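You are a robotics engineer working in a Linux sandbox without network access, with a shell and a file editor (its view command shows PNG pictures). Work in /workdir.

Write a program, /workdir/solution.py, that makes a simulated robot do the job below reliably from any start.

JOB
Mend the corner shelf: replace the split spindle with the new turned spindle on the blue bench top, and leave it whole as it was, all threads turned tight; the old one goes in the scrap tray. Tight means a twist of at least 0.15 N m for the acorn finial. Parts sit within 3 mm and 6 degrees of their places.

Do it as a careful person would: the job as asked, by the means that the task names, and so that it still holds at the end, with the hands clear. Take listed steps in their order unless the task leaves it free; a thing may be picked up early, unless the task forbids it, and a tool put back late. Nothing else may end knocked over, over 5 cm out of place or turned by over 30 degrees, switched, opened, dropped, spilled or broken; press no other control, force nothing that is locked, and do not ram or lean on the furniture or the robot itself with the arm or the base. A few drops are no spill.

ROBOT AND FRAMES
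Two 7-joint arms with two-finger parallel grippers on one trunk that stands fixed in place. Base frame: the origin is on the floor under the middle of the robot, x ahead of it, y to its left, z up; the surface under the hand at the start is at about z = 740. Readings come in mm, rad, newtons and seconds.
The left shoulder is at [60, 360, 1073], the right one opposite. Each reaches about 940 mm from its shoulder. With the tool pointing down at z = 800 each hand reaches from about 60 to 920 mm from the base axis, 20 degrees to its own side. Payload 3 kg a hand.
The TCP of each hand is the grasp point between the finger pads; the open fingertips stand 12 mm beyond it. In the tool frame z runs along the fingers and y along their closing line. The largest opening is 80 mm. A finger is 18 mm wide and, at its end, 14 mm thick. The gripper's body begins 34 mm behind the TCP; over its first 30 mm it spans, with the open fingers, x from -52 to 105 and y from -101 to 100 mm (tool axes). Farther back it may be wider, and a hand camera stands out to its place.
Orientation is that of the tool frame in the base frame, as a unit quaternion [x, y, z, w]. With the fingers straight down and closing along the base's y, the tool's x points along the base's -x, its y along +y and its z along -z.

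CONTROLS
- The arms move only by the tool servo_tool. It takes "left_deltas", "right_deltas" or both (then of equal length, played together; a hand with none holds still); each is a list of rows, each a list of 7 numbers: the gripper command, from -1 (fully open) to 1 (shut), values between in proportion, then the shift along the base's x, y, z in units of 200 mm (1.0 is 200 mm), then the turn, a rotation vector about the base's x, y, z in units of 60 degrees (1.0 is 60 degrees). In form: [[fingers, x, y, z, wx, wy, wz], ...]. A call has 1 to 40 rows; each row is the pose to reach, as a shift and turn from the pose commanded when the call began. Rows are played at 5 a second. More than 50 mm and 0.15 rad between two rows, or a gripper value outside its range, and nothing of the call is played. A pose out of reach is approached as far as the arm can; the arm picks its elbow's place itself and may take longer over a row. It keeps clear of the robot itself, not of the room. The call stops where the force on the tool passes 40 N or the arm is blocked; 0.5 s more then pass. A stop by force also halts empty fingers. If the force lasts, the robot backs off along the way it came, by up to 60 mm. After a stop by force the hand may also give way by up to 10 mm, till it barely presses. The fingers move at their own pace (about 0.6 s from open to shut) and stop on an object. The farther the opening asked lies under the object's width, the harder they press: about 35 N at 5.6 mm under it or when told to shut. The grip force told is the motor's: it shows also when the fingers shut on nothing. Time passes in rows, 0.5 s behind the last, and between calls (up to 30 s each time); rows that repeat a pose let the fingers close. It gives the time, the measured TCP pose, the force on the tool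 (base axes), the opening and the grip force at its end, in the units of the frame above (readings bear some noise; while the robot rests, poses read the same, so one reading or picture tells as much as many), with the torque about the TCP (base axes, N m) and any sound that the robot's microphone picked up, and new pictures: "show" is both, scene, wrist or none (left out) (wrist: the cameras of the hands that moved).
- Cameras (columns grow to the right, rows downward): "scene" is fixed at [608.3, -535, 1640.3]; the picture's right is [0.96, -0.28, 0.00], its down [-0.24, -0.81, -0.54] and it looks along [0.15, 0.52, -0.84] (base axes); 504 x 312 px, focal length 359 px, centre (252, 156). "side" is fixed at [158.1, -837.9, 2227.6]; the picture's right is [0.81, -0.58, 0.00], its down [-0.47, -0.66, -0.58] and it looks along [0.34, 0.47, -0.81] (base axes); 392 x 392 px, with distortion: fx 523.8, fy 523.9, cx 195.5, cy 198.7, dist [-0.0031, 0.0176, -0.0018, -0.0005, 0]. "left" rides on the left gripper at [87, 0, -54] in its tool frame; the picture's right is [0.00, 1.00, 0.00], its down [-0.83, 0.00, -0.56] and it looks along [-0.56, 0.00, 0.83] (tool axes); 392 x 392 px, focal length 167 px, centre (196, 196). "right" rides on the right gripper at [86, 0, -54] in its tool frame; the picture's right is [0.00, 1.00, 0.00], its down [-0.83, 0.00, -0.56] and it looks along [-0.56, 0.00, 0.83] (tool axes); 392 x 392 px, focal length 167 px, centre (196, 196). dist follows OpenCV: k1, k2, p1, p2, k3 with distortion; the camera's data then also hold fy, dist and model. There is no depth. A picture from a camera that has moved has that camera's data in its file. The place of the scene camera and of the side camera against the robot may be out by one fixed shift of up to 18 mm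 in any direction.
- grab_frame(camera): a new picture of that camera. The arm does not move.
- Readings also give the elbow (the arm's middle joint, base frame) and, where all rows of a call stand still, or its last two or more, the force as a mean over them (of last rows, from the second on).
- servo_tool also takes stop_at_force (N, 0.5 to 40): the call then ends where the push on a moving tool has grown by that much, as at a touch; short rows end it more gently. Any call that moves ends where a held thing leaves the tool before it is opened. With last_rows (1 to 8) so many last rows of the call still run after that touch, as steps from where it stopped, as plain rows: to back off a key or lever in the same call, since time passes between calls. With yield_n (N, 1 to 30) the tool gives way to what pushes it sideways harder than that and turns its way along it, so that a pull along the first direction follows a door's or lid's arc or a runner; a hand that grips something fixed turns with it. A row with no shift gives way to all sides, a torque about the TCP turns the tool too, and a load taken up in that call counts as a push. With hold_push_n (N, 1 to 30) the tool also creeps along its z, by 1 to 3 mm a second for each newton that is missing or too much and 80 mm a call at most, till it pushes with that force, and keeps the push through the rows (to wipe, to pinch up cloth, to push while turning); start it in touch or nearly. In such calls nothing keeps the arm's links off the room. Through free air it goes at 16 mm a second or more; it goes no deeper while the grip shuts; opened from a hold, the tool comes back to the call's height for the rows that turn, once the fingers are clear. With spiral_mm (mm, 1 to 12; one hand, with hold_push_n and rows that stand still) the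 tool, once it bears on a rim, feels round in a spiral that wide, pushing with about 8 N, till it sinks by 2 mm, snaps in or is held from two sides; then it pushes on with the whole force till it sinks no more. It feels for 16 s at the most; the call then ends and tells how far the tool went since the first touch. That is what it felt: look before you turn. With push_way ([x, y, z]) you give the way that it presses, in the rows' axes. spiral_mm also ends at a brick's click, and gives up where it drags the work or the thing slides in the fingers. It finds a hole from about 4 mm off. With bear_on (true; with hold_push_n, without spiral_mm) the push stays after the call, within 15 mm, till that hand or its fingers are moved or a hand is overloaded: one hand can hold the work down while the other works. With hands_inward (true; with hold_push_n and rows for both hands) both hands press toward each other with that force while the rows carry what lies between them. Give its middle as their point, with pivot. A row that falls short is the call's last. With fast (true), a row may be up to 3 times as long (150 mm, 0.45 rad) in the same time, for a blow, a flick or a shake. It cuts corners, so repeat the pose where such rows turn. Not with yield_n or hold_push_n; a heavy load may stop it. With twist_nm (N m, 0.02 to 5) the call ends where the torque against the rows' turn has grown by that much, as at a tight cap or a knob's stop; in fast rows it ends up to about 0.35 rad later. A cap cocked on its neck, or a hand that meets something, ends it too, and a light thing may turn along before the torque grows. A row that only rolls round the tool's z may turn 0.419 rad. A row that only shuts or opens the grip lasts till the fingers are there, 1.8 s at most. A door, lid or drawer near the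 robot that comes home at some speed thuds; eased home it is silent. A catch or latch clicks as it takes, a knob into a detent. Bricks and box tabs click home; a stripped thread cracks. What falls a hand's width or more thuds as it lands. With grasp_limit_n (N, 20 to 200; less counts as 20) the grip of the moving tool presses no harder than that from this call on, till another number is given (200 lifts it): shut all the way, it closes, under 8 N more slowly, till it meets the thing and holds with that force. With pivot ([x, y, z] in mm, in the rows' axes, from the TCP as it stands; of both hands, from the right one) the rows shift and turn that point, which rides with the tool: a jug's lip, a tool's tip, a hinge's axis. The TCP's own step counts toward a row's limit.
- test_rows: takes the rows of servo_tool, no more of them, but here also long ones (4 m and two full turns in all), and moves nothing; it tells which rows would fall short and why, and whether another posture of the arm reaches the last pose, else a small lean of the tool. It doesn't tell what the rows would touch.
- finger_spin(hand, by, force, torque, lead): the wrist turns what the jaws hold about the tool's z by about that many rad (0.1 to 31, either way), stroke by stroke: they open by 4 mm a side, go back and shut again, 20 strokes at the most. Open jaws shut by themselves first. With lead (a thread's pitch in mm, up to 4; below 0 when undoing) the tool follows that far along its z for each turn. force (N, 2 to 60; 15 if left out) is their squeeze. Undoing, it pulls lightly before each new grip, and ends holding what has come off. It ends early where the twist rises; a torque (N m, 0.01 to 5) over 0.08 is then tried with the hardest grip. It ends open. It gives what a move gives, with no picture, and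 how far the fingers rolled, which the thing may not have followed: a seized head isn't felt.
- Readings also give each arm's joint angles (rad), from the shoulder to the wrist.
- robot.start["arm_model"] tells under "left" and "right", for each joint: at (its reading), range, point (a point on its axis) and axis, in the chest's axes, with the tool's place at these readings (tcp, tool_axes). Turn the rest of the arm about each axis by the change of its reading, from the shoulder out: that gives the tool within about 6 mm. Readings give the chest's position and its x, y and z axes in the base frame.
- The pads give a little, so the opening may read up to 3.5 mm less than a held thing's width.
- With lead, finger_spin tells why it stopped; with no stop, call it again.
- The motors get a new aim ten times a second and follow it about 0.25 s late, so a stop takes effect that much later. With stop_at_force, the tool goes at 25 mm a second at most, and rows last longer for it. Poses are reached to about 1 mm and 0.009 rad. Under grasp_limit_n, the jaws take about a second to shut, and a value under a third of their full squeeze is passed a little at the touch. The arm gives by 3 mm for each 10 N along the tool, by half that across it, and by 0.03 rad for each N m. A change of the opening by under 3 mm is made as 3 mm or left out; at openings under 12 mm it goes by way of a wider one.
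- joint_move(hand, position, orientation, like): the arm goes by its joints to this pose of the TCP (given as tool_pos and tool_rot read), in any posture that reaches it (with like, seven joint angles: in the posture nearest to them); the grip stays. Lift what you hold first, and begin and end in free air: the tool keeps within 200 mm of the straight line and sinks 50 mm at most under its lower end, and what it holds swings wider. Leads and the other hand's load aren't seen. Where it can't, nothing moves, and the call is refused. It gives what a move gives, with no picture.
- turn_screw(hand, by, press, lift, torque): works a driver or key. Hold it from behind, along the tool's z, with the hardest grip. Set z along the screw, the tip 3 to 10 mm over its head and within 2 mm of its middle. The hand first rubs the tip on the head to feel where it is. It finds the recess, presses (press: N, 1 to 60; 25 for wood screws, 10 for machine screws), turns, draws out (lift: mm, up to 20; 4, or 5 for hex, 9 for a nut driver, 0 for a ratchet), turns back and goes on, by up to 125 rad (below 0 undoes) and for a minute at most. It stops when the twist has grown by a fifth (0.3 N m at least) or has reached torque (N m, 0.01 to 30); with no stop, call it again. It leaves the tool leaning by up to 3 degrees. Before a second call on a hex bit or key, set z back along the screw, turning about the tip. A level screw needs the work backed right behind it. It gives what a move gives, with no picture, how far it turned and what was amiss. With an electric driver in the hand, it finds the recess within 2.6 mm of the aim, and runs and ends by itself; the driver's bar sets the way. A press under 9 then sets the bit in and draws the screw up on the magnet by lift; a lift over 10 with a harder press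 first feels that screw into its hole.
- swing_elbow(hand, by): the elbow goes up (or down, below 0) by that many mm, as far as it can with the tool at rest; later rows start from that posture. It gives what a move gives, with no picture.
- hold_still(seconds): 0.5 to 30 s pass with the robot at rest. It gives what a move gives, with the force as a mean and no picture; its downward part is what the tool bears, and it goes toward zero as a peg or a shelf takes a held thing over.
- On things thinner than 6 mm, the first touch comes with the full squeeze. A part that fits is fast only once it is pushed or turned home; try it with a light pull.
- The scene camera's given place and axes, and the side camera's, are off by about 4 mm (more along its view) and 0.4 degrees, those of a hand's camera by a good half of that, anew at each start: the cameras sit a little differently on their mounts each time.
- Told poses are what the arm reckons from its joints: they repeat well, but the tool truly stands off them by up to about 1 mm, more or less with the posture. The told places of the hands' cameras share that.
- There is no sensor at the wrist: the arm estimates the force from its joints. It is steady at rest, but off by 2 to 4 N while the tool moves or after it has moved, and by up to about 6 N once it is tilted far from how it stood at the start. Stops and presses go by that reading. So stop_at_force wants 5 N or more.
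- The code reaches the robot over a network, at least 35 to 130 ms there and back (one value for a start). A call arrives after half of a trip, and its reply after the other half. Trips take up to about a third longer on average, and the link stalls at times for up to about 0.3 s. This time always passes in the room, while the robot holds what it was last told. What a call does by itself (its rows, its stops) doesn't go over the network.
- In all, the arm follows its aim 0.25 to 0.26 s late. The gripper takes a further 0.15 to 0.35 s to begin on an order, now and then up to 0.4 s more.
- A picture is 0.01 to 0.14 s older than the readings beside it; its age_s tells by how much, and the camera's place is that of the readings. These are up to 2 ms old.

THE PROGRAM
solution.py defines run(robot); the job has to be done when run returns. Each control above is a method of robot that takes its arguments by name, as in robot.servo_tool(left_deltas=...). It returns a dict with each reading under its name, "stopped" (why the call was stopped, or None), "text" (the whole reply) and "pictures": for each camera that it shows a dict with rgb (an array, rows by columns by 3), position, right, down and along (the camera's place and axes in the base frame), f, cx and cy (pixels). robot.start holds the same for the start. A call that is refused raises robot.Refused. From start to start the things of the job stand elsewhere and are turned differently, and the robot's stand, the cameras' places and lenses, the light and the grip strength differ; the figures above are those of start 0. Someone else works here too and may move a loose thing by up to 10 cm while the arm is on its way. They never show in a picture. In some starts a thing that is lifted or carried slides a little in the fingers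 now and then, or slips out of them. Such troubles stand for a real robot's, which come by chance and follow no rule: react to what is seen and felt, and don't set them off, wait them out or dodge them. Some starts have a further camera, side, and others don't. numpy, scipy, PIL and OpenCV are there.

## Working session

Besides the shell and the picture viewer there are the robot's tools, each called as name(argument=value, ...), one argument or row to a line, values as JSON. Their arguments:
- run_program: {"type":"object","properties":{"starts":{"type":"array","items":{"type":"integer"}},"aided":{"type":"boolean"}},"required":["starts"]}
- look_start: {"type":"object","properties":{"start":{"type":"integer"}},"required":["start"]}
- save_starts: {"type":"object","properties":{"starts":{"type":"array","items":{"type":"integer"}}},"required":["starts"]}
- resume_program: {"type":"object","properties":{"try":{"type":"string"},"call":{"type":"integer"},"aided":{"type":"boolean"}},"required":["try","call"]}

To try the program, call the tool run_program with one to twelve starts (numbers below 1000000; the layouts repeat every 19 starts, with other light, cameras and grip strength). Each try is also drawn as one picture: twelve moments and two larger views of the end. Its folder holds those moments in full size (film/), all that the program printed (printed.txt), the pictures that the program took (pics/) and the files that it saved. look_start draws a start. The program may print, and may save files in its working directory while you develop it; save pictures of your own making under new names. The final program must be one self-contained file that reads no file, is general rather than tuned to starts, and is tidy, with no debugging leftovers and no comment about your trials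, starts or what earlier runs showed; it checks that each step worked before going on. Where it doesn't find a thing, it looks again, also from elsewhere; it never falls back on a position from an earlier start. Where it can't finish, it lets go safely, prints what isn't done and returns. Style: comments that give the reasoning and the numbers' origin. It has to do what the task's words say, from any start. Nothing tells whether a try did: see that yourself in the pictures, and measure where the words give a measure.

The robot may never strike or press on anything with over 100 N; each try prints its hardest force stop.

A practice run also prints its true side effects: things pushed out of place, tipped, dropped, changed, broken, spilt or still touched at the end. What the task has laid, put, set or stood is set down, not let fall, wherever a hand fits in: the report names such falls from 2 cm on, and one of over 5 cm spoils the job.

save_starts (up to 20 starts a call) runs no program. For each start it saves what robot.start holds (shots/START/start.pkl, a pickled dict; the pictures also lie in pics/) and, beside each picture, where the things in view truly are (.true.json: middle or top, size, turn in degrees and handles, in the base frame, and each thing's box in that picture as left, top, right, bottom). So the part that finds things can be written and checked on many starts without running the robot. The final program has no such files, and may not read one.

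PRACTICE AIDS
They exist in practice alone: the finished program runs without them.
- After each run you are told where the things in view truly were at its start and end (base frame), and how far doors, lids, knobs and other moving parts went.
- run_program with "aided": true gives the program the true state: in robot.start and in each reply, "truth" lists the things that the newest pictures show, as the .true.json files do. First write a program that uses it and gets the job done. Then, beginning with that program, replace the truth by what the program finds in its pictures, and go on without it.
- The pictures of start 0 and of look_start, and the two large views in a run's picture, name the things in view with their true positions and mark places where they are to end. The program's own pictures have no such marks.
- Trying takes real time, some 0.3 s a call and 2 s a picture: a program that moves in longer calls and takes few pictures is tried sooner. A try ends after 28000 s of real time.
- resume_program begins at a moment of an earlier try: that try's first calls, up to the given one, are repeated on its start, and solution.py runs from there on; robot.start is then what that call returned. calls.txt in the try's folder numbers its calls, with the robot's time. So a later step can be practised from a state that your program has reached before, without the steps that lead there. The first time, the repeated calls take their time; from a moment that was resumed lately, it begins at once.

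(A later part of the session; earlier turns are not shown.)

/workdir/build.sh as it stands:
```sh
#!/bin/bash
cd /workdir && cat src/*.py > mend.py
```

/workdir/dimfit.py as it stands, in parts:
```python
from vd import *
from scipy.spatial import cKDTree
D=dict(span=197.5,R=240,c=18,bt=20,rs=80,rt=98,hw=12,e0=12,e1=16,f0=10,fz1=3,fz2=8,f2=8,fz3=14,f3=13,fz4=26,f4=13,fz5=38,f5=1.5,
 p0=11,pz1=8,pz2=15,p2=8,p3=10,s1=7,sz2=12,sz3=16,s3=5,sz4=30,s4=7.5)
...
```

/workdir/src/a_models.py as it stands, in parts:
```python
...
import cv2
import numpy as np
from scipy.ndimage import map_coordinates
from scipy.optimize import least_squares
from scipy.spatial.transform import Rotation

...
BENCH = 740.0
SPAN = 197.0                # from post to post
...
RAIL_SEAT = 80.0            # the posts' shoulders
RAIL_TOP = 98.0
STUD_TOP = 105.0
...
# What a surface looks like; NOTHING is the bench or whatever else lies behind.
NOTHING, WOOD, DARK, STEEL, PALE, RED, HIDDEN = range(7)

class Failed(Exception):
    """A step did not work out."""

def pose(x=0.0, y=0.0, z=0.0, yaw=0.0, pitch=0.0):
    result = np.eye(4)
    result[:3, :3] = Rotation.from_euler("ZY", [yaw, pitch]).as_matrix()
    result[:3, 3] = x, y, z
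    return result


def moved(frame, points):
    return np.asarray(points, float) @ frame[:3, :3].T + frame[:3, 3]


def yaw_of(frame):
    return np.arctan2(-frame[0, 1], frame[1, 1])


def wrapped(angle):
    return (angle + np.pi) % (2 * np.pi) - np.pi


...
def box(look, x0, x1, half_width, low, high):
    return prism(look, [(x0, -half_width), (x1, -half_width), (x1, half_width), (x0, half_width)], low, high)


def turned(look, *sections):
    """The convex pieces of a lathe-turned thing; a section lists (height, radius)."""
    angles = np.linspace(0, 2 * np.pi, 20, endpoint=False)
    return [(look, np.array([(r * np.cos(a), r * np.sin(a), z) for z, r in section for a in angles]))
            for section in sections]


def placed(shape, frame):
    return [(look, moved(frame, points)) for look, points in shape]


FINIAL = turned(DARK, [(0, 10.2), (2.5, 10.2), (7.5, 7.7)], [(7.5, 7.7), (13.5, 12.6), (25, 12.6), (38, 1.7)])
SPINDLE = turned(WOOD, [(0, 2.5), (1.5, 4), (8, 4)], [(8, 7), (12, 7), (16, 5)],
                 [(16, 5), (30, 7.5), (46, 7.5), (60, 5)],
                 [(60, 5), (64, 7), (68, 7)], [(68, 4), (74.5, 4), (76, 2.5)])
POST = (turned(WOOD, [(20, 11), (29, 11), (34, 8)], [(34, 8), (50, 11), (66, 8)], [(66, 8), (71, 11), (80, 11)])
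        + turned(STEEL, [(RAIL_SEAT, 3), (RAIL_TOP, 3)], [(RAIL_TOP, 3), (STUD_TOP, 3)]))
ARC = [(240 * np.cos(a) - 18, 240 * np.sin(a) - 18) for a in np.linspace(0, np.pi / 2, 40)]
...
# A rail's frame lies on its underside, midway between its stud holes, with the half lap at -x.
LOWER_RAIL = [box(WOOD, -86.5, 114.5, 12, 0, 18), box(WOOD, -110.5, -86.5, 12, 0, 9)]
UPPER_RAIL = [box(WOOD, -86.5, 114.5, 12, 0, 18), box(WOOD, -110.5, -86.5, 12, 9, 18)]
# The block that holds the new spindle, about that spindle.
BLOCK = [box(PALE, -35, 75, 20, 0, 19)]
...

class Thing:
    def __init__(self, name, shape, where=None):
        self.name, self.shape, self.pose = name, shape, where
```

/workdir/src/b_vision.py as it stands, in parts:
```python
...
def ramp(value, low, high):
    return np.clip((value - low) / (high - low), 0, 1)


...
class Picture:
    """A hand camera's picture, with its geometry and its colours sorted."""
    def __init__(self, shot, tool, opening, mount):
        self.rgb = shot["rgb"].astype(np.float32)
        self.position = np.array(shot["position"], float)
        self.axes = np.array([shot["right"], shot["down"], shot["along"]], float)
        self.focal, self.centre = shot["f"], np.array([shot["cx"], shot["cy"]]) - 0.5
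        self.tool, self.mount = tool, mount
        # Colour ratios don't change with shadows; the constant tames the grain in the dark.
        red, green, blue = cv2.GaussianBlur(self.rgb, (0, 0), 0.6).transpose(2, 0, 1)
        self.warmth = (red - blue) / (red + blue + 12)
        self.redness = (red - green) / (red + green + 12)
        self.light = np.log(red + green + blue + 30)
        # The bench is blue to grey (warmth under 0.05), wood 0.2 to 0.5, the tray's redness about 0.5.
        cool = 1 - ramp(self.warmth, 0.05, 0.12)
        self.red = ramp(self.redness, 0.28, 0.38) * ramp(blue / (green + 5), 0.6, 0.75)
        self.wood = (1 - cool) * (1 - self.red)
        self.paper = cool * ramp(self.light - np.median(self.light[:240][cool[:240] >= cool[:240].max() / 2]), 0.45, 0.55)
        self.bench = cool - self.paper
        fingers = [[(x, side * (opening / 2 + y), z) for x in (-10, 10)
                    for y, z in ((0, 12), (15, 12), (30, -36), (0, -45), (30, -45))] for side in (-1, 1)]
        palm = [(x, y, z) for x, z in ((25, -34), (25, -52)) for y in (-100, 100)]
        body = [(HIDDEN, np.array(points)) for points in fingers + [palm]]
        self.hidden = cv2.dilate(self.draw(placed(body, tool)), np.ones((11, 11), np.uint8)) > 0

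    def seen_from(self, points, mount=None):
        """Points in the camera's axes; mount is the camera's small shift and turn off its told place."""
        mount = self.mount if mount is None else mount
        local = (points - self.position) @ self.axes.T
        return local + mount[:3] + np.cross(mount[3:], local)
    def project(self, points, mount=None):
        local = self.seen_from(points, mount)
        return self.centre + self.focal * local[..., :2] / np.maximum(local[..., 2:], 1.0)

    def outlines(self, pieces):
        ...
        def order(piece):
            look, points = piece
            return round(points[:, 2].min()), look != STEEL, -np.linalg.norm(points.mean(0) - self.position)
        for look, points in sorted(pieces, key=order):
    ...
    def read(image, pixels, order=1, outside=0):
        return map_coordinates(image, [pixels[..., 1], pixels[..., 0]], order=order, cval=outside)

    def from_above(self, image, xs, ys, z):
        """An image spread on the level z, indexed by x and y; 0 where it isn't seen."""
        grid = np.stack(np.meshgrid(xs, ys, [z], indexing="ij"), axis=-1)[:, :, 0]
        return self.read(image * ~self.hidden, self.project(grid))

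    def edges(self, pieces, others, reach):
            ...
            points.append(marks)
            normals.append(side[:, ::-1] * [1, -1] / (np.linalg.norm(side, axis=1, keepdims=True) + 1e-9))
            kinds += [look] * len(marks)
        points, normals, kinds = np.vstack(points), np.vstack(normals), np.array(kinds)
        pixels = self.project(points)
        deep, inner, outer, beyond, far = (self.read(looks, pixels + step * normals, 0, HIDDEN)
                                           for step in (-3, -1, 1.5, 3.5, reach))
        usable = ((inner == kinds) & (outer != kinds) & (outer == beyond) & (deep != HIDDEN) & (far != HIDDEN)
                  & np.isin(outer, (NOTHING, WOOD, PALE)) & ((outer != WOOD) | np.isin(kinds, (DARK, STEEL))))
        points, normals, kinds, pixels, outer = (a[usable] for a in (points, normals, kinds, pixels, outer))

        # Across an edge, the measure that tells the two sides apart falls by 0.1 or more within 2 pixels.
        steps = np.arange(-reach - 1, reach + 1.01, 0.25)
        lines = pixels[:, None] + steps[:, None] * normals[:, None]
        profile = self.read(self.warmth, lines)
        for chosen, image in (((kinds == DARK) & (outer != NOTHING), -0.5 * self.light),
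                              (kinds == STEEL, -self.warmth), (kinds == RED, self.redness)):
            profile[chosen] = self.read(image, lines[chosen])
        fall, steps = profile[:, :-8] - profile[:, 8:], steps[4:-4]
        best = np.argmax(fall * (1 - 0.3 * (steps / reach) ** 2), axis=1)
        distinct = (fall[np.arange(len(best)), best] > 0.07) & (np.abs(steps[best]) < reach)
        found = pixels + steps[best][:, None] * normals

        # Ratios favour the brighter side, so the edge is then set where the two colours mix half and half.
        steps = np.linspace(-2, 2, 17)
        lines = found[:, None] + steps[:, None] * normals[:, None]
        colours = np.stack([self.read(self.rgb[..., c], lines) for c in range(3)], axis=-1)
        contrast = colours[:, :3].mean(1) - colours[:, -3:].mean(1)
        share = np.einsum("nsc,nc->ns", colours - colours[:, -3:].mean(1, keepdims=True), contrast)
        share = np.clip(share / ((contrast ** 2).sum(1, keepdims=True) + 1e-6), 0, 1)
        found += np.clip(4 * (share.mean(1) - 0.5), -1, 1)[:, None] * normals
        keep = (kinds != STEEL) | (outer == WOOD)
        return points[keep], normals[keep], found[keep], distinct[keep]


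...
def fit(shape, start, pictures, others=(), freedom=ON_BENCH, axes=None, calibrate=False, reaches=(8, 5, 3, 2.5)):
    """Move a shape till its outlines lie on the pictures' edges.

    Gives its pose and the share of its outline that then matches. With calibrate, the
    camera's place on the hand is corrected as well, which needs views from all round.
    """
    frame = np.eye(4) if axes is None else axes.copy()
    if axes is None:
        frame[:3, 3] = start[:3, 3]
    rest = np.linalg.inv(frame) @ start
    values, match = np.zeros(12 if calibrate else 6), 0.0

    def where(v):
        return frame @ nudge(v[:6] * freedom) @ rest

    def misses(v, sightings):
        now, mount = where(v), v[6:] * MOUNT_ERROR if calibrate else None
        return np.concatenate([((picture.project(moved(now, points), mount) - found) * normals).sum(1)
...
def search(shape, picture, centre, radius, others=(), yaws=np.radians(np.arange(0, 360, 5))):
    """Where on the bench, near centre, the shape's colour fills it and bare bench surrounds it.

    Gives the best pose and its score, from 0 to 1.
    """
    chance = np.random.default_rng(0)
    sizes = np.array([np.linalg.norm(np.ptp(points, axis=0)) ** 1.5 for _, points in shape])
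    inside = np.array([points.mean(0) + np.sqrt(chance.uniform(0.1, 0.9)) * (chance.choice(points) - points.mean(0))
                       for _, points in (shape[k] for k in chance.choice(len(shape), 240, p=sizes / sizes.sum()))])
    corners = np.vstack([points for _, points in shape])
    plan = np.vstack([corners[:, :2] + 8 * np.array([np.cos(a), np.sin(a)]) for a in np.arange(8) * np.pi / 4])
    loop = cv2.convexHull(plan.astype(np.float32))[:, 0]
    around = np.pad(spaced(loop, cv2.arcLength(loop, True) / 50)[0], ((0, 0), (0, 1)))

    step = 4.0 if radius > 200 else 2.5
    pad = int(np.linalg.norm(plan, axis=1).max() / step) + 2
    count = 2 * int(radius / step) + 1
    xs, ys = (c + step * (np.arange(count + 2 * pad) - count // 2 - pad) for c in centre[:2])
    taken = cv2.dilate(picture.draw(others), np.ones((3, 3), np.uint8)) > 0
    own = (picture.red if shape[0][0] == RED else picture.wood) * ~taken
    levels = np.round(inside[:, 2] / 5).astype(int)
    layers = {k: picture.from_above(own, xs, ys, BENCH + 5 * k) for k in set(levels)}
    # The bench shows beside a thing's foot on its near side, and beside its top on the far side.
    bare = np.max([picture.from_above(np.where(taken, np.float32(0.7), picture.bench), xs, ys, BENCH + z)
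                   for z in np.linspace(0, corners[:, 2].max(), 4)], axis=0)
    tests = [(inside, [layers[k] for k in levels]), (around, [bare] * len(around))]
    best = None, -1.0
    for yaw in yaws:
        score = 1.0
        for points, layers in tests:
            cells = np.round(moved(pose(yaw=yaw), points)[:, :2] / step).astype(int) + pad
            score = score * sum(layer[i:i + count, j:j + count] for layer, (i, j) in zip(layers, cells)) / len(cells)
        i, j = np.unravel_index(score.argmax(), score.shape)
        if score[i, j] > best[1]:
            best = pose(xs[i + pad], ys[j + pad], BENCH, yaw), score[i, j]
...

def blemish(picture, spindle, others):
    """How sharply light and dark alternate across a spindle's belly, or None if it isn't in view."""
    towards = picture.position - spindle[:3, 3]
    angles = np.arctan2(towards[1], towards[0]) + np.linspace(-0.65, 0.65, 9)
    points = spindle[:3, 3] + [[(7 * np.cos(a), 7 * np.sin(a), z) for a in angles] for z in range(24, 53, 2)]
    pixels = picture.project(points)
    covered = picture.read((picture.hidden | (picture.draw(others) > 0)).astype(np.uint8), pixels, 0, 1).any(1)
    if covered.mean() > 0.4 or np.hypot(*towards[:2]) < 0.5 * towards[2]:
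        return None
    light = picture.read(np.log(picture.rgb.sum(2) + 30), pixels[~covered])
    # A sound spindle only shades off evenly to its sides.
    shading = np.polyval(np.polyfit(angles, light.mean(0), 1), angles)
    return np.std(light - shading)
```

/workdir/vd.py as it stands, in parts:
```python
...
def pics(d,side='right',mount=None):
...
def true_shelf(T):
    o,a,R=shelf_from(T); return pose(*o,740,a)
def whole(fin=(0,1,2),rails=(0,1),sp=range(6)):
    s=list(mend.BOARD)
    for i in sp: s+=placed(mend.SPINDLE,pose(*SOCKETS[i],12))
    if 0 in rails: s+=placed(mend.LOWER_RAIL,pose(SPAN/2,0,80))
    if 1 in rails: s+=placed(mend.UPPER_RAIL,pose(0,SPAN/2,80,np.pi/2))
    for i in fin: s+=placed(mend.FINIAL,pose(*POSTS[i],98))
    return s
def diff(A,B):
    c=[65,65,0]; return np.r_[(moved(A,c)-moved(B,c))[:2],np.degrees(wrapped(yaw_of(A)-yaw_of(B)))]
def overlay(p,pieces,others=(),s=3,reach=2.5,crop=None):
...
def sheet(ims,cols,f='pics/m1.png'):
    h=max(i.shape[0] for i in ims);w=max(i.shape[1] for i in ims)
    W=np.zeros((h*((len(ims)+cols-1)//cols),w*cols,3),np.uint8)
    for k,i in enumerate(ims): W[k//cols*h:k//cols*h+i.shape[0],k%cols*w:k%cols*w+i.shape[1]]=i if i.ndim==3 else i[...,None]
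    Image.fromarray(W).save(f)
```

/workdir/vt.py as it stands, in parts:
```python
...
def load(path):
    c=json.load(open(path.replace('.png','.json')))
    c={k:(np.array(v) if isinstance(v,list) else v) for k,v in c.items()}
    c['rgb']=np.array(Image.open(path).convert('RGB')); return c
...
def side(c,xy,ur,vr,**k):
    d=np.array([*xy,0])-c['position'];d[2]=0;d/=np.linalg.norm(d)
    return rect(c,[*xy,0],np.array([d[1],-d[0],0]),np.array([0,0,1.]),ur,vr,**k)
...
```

View /workdir/pics/m1.png

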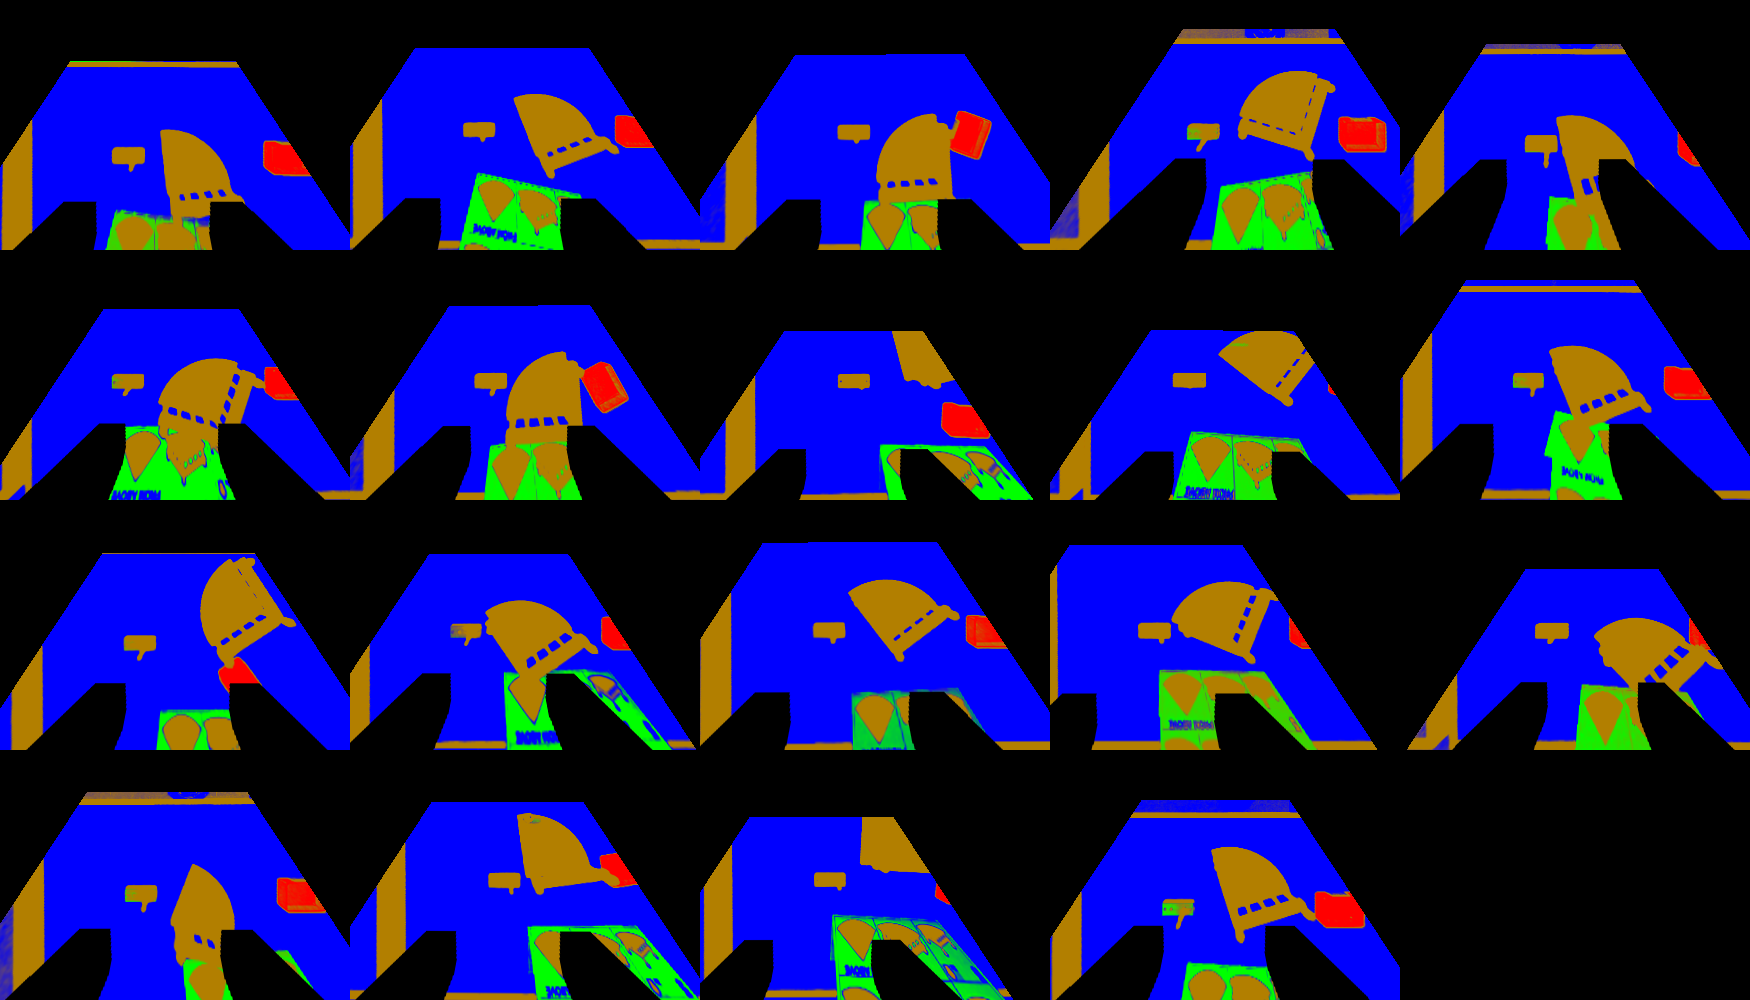

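```bash
cd /workdir && cat > t5.py <<'EOF'
from vd import *
ims=[]
for d,sel in (('008_start1',None),('014_start1',range(0,7)),('012_start1',range(0,4))):
    P=pics('runs/'+d)
    for k,(i,p,t) in enumerate(P):
        if sel is None or k in sel:
            im=p.rgb.astype(np.uint8).copy(); cv2.putText(im,f'{d[:3]}:{k} z{p.tool[2,3]:.0f}',(5,380),0,.6,(255,255,0),2); ims.append(im)
sheet(ims[:24],6)
EOF
python3 t5.py
```

```text
(no output)
```

View /workdir/pics/m1.png

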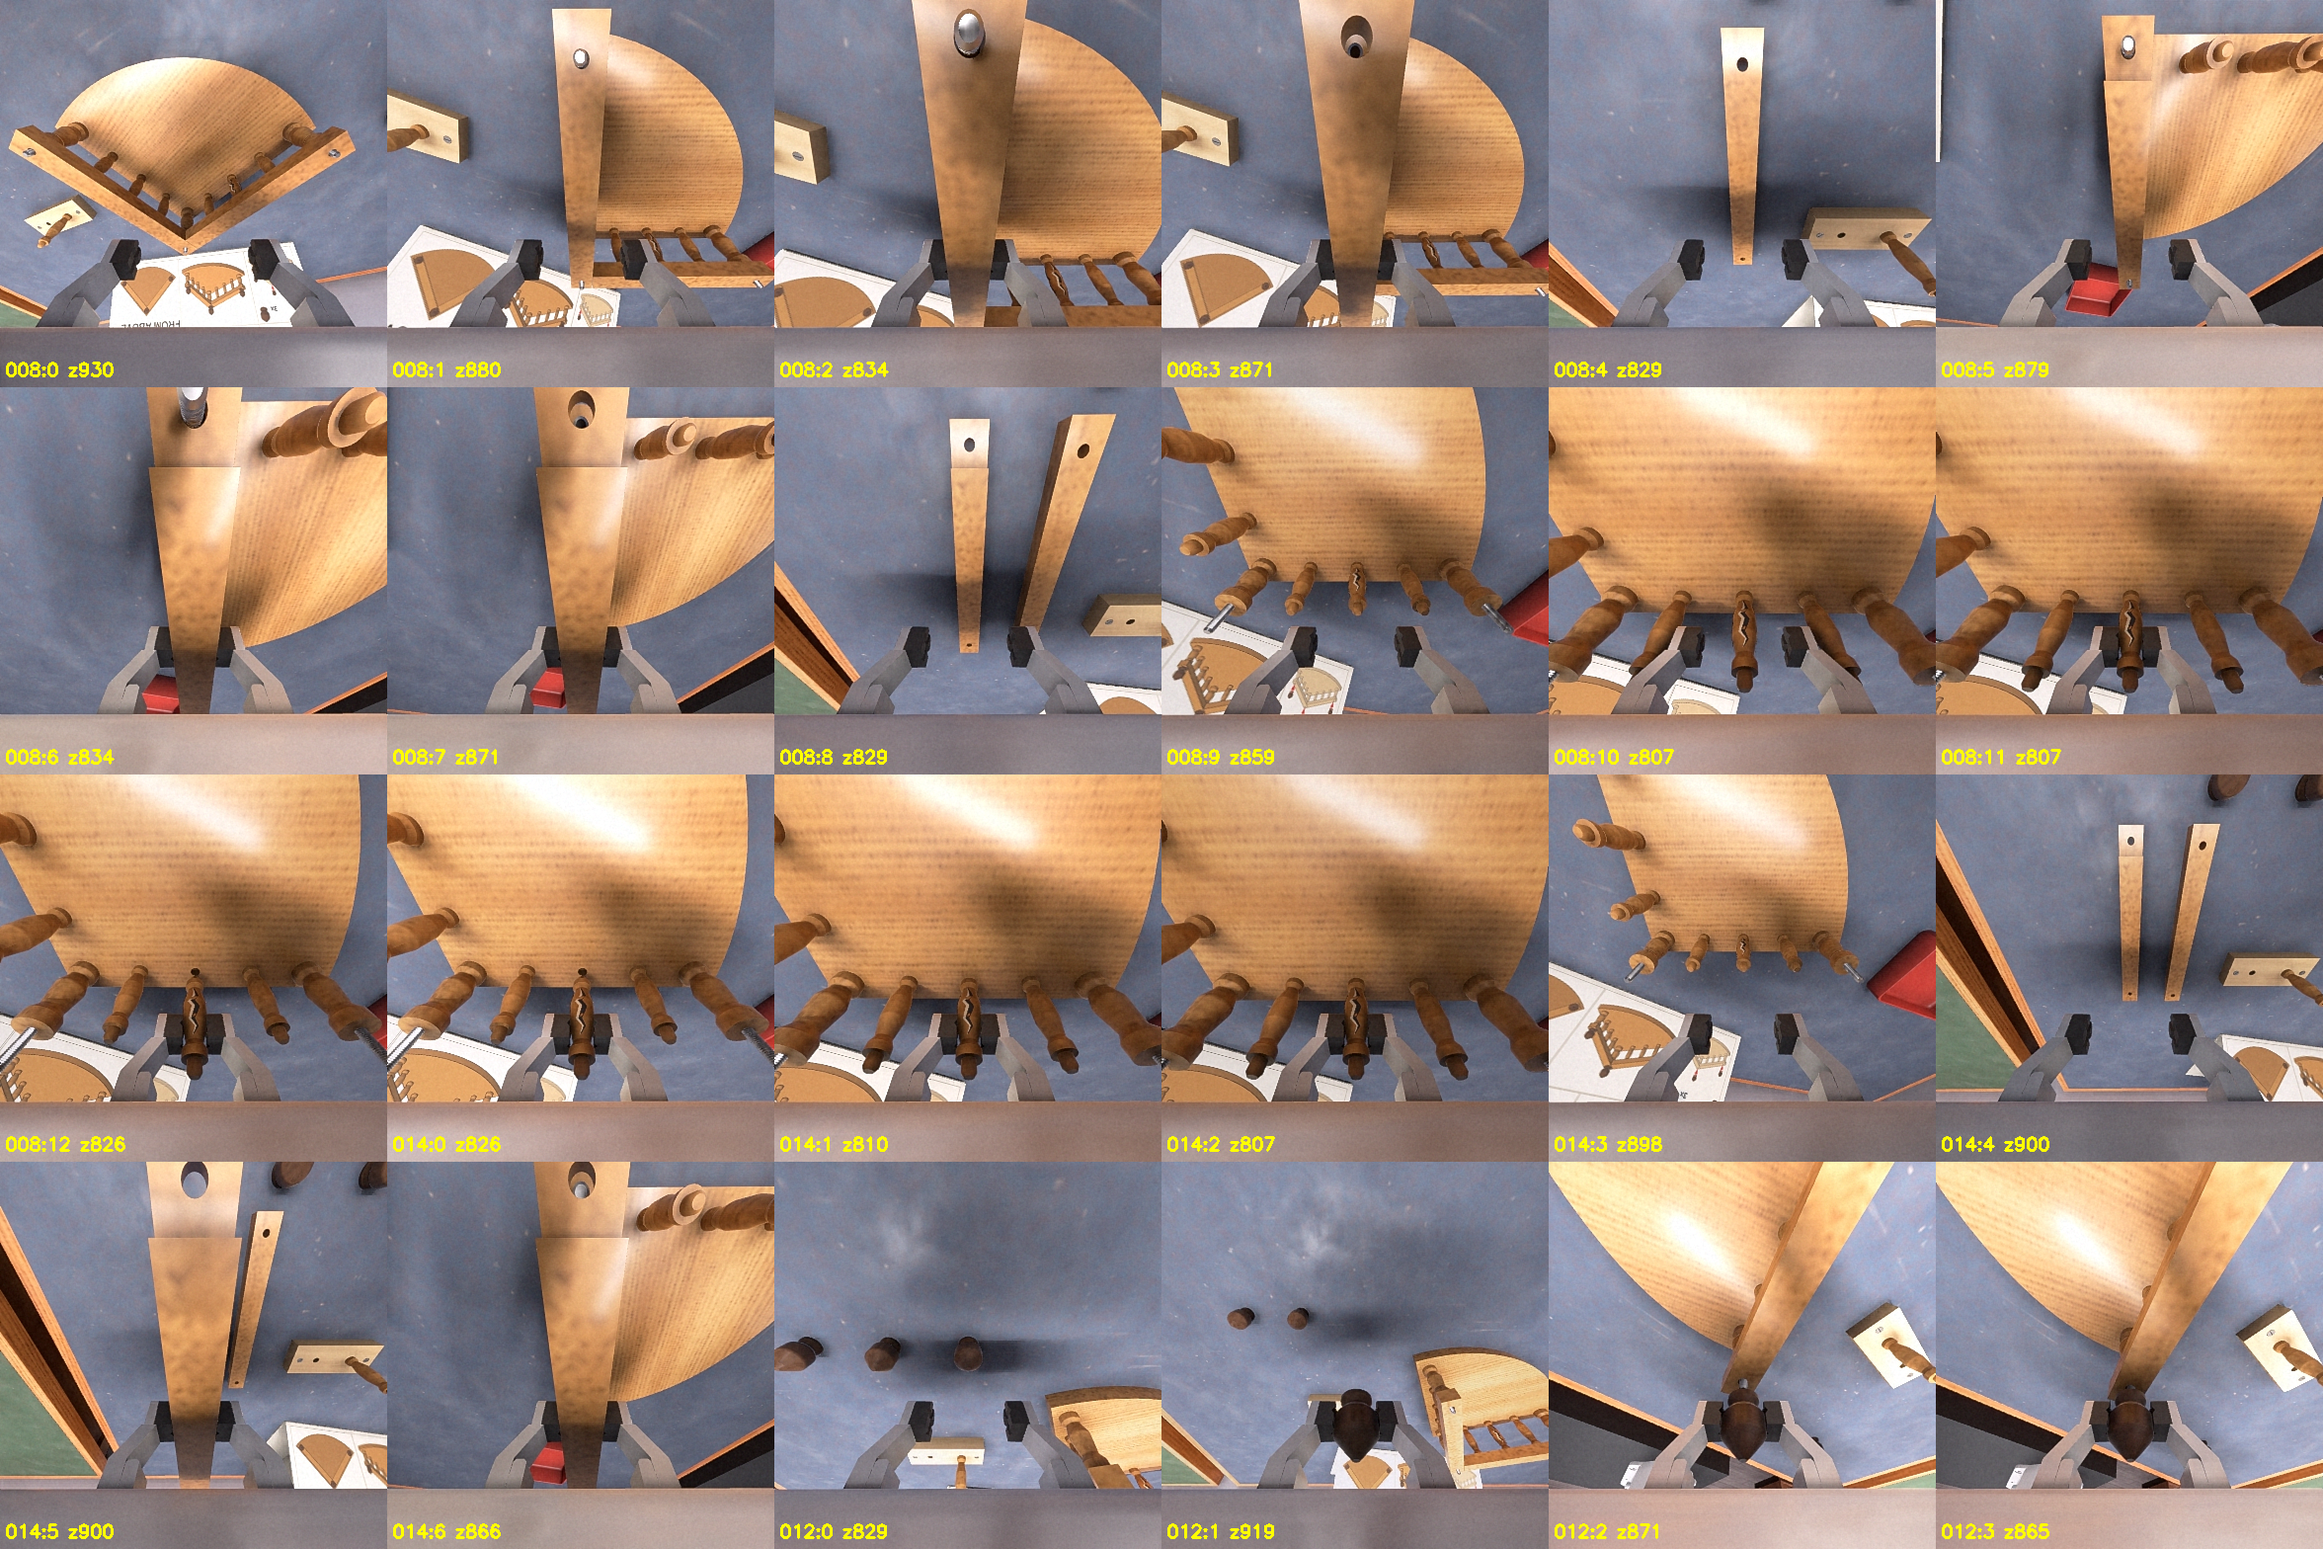

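```bash
cd /workdir && grep -h -m1 'STOP\|stopped in row' runs/014_start1/out.txt | cut -c150-700; grep -h -m1 'spiral' runs/014_start1/out.txt | cut -c150-700; python3 - <<'EOF'
s=open('src/a_models.py').read()
s=s.replace("turned(STEEL, [(RAIL_SEAT, 3), (RAIL_TOP, 3)], [(RAIL_TOP, 3), (STUD_TOP, 3)]))","turned(STEEL, [(RAIL_SEAT, 3), (89, 3)], [(89, 3), (RAIL_TOP, 3)], [(RAIL_TOP, 3), (STUD_TOP, 3)]))")
a=s.index("LOWER_RAIL = "); b=s.index("# The block")
s=s[:a]+'''HOLE = turned(DARK, [(0, 3.35)])
RAIL_BAR = [box(WOOD, -86.5, 114.5, 12, 0, 18)] + placed(HOLE, pose(SPAN / 2, 0, 18))
LOWER_RAIL = RAIL_BAR + [box(WOOD, -110.5, -86.5, 12, 0, 9)] + placed(HOLE, pose(-SPAN / 2, 0, 9))
UPPER_RAIL = RAIL_BAR + [box(WOOD, -110.5, -86.5, 12, 9, 18)] + placed(HOLE, pose(-SPAN / 2, 0, 18))
'''+s[b:]
s=s.replace("NOTHING, WOOD, DARK, STEEL, PALE, RED, HIDDEN","NOTHING, DARK, STEEL, WOOD, PALE, RED, HIDDEN")
s=s[:s.index("class Thing")]
s=s.replace('''def yaw_of(''','''def raised(frame, height):
    return pose(z=height) @ frame


def gap(a, b):
    return np.linalg.norm(a[:3, 3] - b[:3, 3])


def twist(a, b):
    return Rotation.from_matrix(a[:3, :3] @ b[:3, :3].T).magnitude()


def yaw_of(''')
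s=s.replace('''def pose(x''','''class Dropped(Failed):
    """What the hand held has slipped out."""


def pose(x''')
s=s.replace("from scipy.spatial.transform","from scipy.spatial import cKDTree\nfrom scipy.spatial.transform").replace("import numpy as np\n","import numpy as np\nfrom numpy.linalg import inv\n")
open('src/a_models.py','w').write(s)

s=open('src/b_vision.py').read()
s=s.replace("np.linalg.inv","inv")
s=s.replace("look != STEEL, -np","look, -np")
s=s.replace("& np.isin(outer, (NOTHING, WOOD, PALE)) & ((outer != WOOD) | np.isin(kinds, (DARK, STEEL))))","& (kinds != STEEL) & (np.isin(outer, (NOTHING, PALE)) | (outer == WOOD) & (kinds == DARK)))")
s=s.replace('''        for chosen, image in (((kinds == DARK) & (outer != NOTHING), -0.5 * self.light),
                              (kinds == STEEL, -self.warmth), (kinds == RED, self.redness)):''','''        for chosen, image in ((kinds == RED, self.redness), (kinds == DARK, self.warmth - 0.25 * self.light),
                              ((kinds == DARK) & (outer != NOTHING), -0.5 * self.light)):''')
s=s.replace('''        keep = (kinds != STEEL) | (outer == WOOD)
        return points[keep], normals[keep], found[keep], distinct[keep]''','''        return points, normals, found, distinct''')
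s=s.replace('''        self.paper = cool * ramp(self.light - np.median(self.light[:240][cool[:240] >= cool[:240].max() / 2]), 0.45, 0.55)
        self.bench = cool - self.paper
''','')
s=s.replace('''np.ones((11, 11), np.uint8)) > 0
''','''np.ones((11, 11), np.uint8)) > 0
        # Paper is at least half as bright again as the bench.
        usual = np.median(self.light[~self.hidden & (cool >= cool[~self.hidden].max() / 2)])
        self.paper = cool * ramp(self.light - usual, 0.36, 0.46)
        self.bench = cool - self.paper
''')
s=s.replace('''    def from_above(self, image, xs, ys, z):
        """An image spread on the level z, indexed by x and y; 0 where it isn't seen."""''','''    def from_above(self, image, xs, ys, z, unseen=0.0):
        """An image spread on the level z, indexed by x and y."""''')
s=s.replace("self.read(image * ~self.hidden, self.project(grid))","self.read(np.where(self.hidden, np.float32(unseen), image), self.project(grid), outside=unseen)")
s=s.replace("own = (picture.red if shape[0][0] == RED else picture.wood) * ~taken","own = {RED: picture.red, PALE: picture.wood + picture.paper}.get(shape[0][0], picture.wood)\n    own = np.where(taken, np.float32(0.3), own)")
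s=s.replace("BENCH + 5 * k) for","BENCH + 5 * k, 0.5) for").replace("xs, ys, BENCH + z)\n","xs, ys, BENCH + z, 0.6)\n").replace("np.float32(0.7), picture.bench)","np.float32(0.7), picture.bench + picture.paper / 2)")
a=s.index("    best = None, -1.0"); b=s.index("def blemish")
s=s[:a]+'''    finds = []
    for yaw in yaws:
        score = 1.0
        for points, layers in tests:
            cells = np.round(moved(pose(yaw=yaw), points)[:, :2] / step).astype(int) + pad
            score = score * sum(layer[i:i + count, j:j + count] for layer, (i, j) in zip(layers, cells)) / len(cells)
        i, j = np.unravel_index(score.argmax(), score.shape)
        finds.append((score[i, j], pose(xs[i + pad], ys[j + pad], BENCH, yaw)))
    tried = []
    for score, start in sorted(finds, key=lambda find: -find[0]):
        if score > 0.4 and len(tried) < 6 and all(twist(start, other) > 0.3 for other, _, _, _ in tried):
            tried.append((start, score, *fit(shape, start, [picture], others, reaches=(8, 8, 5, 3, 2.5))))
    return max(tried, key=lambda t: t[1] * t[3])[2:] if tried else (None, 0.0)


'''+s[b:]
s=s.replace('''    """Where on the bench, near centre, the shape's colour fills it and bare bench surrounds it.

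    Gives the best pose and its score, from 0 to 1.
''','''    """Find a shape on the bench within radius of centre. Gives what fit gives.

    The likely places are those where its colour fills it and bare bench surrounds it;
    the outline decides between them.
''')
open('src/b_vision.py','w').write(s)
EOF
cat > src/c_hand.py <<'EOF'
# -------------------------------------------------------------------- moving
ROLL_ROW = 0.415            # a row that only rolls may turn 0.419
STROKE = 5.39               # 13 such rows; the wrist's whole range is 5.72


def tool_pose(point, yaw, lean=0.0):
    """Fingers down, the camera looking along yaw; a lean above 0 lowers the camera's side."""
    return pose(*point, yaw, np.pi - lean)


class Hand:
    """One arm. Every move is asked for from the measured pose, so repeating it corrects it."""

    def __init__(self, robot, side):
        self.robot, self.side, self.reply = robot, side, robot.start
        mirror = 1 if side == "right" else -1
        self.shoulder = np.array([60, -360 * mirror, 1073.0])
        self.mid_roll = 0.785 * mirror      # the yaw off the arm's direction with the wrist mid-range
        self.rest = tool_pose((400, -520 * mirror, 1120), 0)
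        self.mount = np.zeros(6)
        self.opening = 80.0
        self.load = self.grip = None        # what it holds, and that thing's pose in the tool's frame

    def reading(self, name):
        return self.reply[f"{self.side}_{name}"]

    @property
    def pose(self):
        result = pose(*self.reading("tool_pos"))
        result[:3, :3] = Rotation.from_quat(self.reading("tool_rot")).as_matrix()
        return result

    def look(self):
        shot = self.robot.grab_frame(camera=self.side)["pictures"][self.side]
        return Picture(shot, self.pose, self.reading("grip_width"), self.mount)

    def polar(self, tool):
        """Distance, bearing, height, wrist roll and lean: paths straight in these stay within reach."""
        x, y, _ = tool[:3, 3] - self.shoulder
        bearing = np.arctan2(y, x)
        return np.array([np.hypot(x, y), bearing, tool[2, 3], wrapped(yaw_of(tool) - bearing - self.mid_roll),
                         np.arctan2(-tool[2, 0], -tool[2, 2])])

    def from_polar(self, distance, bearing, z, roll, lean):
        x, y = self.shoulder[:2] + distance * np.array([np.cos(bearing), np.sin(bearing)])
        return tool_pose((x, y, z), bearing + self.mid_roll + roll, lean)

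    def nearest(self, tool):
        """The nearest pose in easy reach, for looking."""
        far = np.sqrt(760 ** 2 - (tool[2, 3] + 210 - self.shoulder[2]) ** 2)
        return self.from_polar(*np.clip(self.polar(tool), [350, -2, 0, -2.6, -1], [far, 2, 2000, 2.6, 1]))

    def spare_reach(self, tool):
        """The wrist, 210 mm behind the TCP, gets 300 to 805 mm from the shoulder and rolls 2.86 either way."""
        wrist = moved(tool, (0, 0, -210)) - self.shoulder
        return min(790 - np.linalg.norm(wrist), np.hypot(*wrist[:2]) - 310, 100 * (2.8 - abs(self.polar(tool)[3])))

    def call(self, control, **arguments):
        self.reply = getattr(self.robot, control)(**arguments)
        if self.load:
            if self.reading("grip_width") < 5:
                name, self.load = self.load.name, None
                raise Dropped(f"the {name} slipped out of the fingers")
            self.load.pose = self.pose @ self.grip
        return self.reply["stopped"]

    def play(self, rows, **options):
        """Play rows of (opening, shift, turn); tells whether they were stopped."""
        deltas = [[1 - opening / 40, *(np.array(shift) / 200).tolist(), *(np.array(turn) / np.radians(60)).tolist()]
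                  for opening, shift, turn in rows]
        self.opening = rows[-1][0]
        return self.call("servo_tool", **{f"{self.side}_deltas": deltas}, **options)

    def fingers(self, opening):
        self.play([(opening, (0, 0, 0), (0, 0, 0))], grasp_limit_n=200)

    def move(self, target, step=40.0, **options):
        """Head for a pose, step mm to a row; tells whether the move was stopped."""
        start, end = self.polar(self.pose), self.polar(target)
        change = end - start
        length = np.linalg.norm(change[:3] * [1, max(start[0], end[0]), 1])
        count = int(max(length / step, (abs(change[1] + change[3]) + abs(change[4])) / 0.135)) + 1
        path = [self.from_polar(*p) for p in np.linspace(start, end, count + 1)[1:]] + [target]
        for first in range(0, len(path), 22):       # keeps each call's turn under half a turn
            now = self.pose
            if first and (gap(now, path[first - 1]) > 8 or twist(now, path[first - 1]) > 0.012):
                return self.move(target, step, **options) if gap(now, path[first - 1]) < 8 else True
            rows = [(self.opening, (p - now)[:3, 3], Rotation.from_matrix((p @ inv(now))[:3, :3]).as_rotvec())
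                    for p in path[first:first + 22]]
            if self.play(rows, **options):
                return True
        return False

    def go(self, target, step=40.0, **options):
        """Go to a pose through what should be free air."""
        for _ in range(3):
            if gap(self.pose, target) < 2.5 and twist(self.pose, target) < 0.03:
                return
            self.move(target, step, **options)
        if gap(self.pose, target) > 2.5 or twist(self.pose, target) > 0.03:
            raise Failed(f"the {self.side} hand can't get to {np.round(target[:3, 3])}")

    def settle(self, target):
        """Close the last millimetre, which the joints' friction leaves."""
        for _ in range(3):
            if np.hypot(*(self.pose - target)[:2, 3]) > 0.3 or twist(self.pose, target) > 0.005:
                self.move(target, 5)

    def feel_down(self, z, step=5.0):
        """Sink to a height or till something is touched; gives the height reached.

        The force reading wanders by a few newtons, so a stop counts only if a second try gets no deeper.
        """
        for _ in range(4):
            before = self.pose[2, 3]
            count = min(39, int(abs(before - z) / step) + 1)
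            rows = [(self.opening, (0, 0, dz), (0, 0, 0)) for dz in np.linspace(0, z - before, count + 1)[1:]]
            stopped = self.play(rows, stop_at_force=6)
            if not stopped or self.pose[2, 3] < z + 4 or before - self.pose[2, 3] < 1:
                break
        return self.pose[2, 3]

    def roll_to_end(self, way):
        """Wind the wrist back so that a whole stroke is free; way is 1 for anticlockwise from above."""
        by = self.reading("joint angles")[6] * np.sign(self.mid_roll) + self.mid_roll - way * STROKE / 2
        turns = np.linspace(0, by, int(abs(by) / ROLL_ROW) + 2)[1:]
        self.play([(self.opening, (0, 0, 0), (0, 0, turn)) for turn in turns])

    def stroke(self, way, squeeze, keep=False):
        """Grip, turn by a stroke while following the 1 mm thread, and unless keep, let go and wind back."""
        rise = way * STROKE / (2 * np.pi)
        shares = np.linspace(0, 1, 14)
        rows = [(0, (0, 0, rise * s), (0, 0, way * STROKE * s)) for s in [*shares, 1]]
        if not keep:
            rows += [(36, (0, 0, rise), (0, 0, way * STROKE * s)) for s in shares[::-1]]
        if self.play(rows, grasp_limit_n=squeeze):
            raise Failed("a finial can't be turned")

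    def take(self, thing, planned, width):
        """Shut on a thing that the pose planned was made for."""
        self.fingers(0)
        if not width - 4 < self.reading("grip_width") < width + 2:
            self.fingers(width + 20)
            raise Failed(f"the {thing.name} isn't between the fingers")
        # The jaws centre and square it; the other two directions stay as the hand truly stood.
        self.load, self.grip = thing, inv(planned) @ thing.pose
        self.grip[:3, 3] += (inv(self.pose) @ planned)[:3, 3] * [1, 0, 1]

    def release(self, opening):
        self.load = None
        self.fingers(opening)


def clearance(tool, opening, points):
    """The least distance between points and the hand: its fingers, palm, back and camera as boxes."""
    inner, outer = opening / 2, opening / 2 + 22
    boxes = np.array([[(-11, inner, -34), (11, outer, 12)], [(-11, -outer, -34), (11, -inner, 12)],
                      [(-33, -102, -200), (33, 102, -34)], [(-55, -45, -200), (0, 45, -40)],
                      [(0, -22, -100), (106, 22, -32)]])
    local = moved(inv(tool), points)[:, None]
    return np.linalg.norm(np.maximum(0, np.maximum(boxes[:, 0] - local, local - boxes[:, 1])), axis=2).min()


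EOF
./build.sh; cat > t6.py <<'EOF'
from vd import *
P=pics('runs/010_start1'); T=true_shelf(P[0][2]); V=[p for i,p,t in P[1:6]]
S,m=fit(whole(),T,V,calibrate=True); mount=V[0].mount
IN=np.array([3,0.3,3,0,0.06,0.003]); ims=[]
def held(d,k,shape,grip,others=()):
    i,p,t=pics('runs/'+d,mount=mount)[k]
    for e in (pose(),pose(2,0,-2),pose(0,0,3,0,0.07)):
        W,m=fit(shape,p.tool@e@grip,[p],others,IN,p.tool); G=inv(p.tool)@W@inv(grip)
        print(d,k,G[:3,3],np.degrees(Rotation.from_matrix(G[:3,:3]).as_rotvec()),round(m,2),'foot',(inv(p.tool)@W)[:3,3])
        if np.all(e==pose()): ims.append(overlay(p,placed(shape,W),others,s=3,crop=(130,262,0,335)))
S8=pose(691.8-.6,-155.9+1.5,740,np.radians(111.2))
sh=placed(whole((),(),(0,2,3,4,5)),S8)
held('008_start1',12,SPINDLE,inv(tool_pose((0,0,55.4),0)),sh)
held('008_start1',3,UPPER_RAIL,inv(tool_pose((2,0,14),np.pi)),placed(whole((),(0,)),S8))
held('014_start1',5,LOWER_RAIL,inv(tool_pose((2,0,14),0)))
held('014_start1',6,LOWER_RAIL,inv(tool_pose((2,0,14),0)),sh)
held('012_start1',1,FINIAL,inv(tool_pose((0,0,19.4),0)))
held('012_start1',2,FINIAL,inv(tool_pose((0,0,19.4),0)),placed(whole(()),S8))
sheet(ims,6)
PP=pics('runs/008_start1',mount=mount)
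for k,sh in ((0,whole(())),(1,whole(())),(5,whole((),(0,))),(9,whole((),())),(10,whole((),()))):
    W,m=fit(sh,S8@pose(2,-2),[PP[k][1]]); print(k,diff(W,S8),round(m,2))
EOF
python3 t6.py
```

```text
ight hand): the force on the tool changed by as much as was asked; the commanded pose now lies on the row's line, as far along as the tool got stopped in row 4 (right hand): the force on the tool changed by as much as was asked; the commanded pose now lies on the row's line, as far along as the tool got
 row 21 (right hand): it sank and bears again, or is held from two sides; the commanded pose is now the measured one the right tool went since the first touch: [-2.9, 1.5, -25.0] | stopped in row 21 (right hand): it sank and bears again, or is held from two sides; the commanded pose is now the measured one
008_start1 12 [ 2.73  1.21 -0.66] [ 0.   -1.98 -0.  ] 1.0 foot [ 0.82  1.21 54.71]
008_start1 12 [ 3.78  1.2  -2.65] [ 0.   -0.81  0.  ] 0.95 foot [ 3.    1.2  52.74]
008_start1 12 [0.39 1.15 2.16] [-0.   -0.93  0.  ] 0.92 foot [-0.5   1.15 57.55]
008_start1 3 [-1.23  0.31  0.79] [-0.    1.04  0.13] 0.82 foot [-2.97  0.3  14.83]
008_start1 3 [2.06 0.36 0.17] [-0.    0.64  0.11] 0.7 foot [ 0.22  0.36 14.19]
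008_start1 3 [-1.18  0.19  1.79] [-0.01  1.64  0.18] 0.8 foot [-2.77  0.19 15.84]
014_start1 5 [-0.41  0.54 -0.67] [-0.   -0.22 -0.07] 0.93 foot [ 1.54  0.54 13.34]
014_start1 5 [-0.39  0.55 -0.82] [-0.   -0.32 -0.07] 0.92 foot [ 1.53  0.55 13.19]
014_start1 5 [-0.42  0.53 -0.35] [ 0.   -0.01 -0.06] 0.94 foot [ 1.57  0.53 13.65]
014_start1 6 [-1.96  0.21  0.83] [0.   0.14 0.09] 0.91 foot [ 0.07  0.21 14.82]
014_start1 6 [2.87 0.25 0.61] [-0.   -0.02  0.07] 0.84 foot [ 4.87  0.26 14.62]
014_start1 6 [0.6  0.11 1.87] [-0.    0.72  0.14] 0.83 foot [ 2.77  0.12 15.84]
012_start1 1 [ 1.1   1.62 -0.57] [ 0.   -0.87 -0.  ] 1.0 foot [ 0.8   1.62 18.82]
012_start1 1 [ 1.85  1.65 -1.04] [ 0.   -2.21  0.  ] 1.0 foot [ 1.1   1.65 18.35]
012_start1 1 [-0.34  1.56  0.3 ] [-0.    2.46  0.  ] 1.0 foot [ 0.5   1.56 19.68]
012_start1 2 [ 0.28 -0.6  -1.31] [-0.   -0.26 -0.  ] 0.83 foot [ 0.19 -0.6  18.09]
012_start1 2 [ 1.02 -0.63 -1.75] [ 0.   -1.55 -0.01] 0.83 foot [ 0.5  -0.63 17.64]
012_start1 2 [-1.17 -0.56 -0.49] [-0.    3.35  0.  ] 0.81 foot [-0.03 -0.56 18.87]
0 [0.04 1.67 0.2 ] 0.96
1 [0.59 1.74 0.08] 0.94
5 [0.34 1.4  0.21] 0.92
9 [0.1  1.67 0.27] 0.97
10 [ 0.7   2.06 -0.01] 0.74
```

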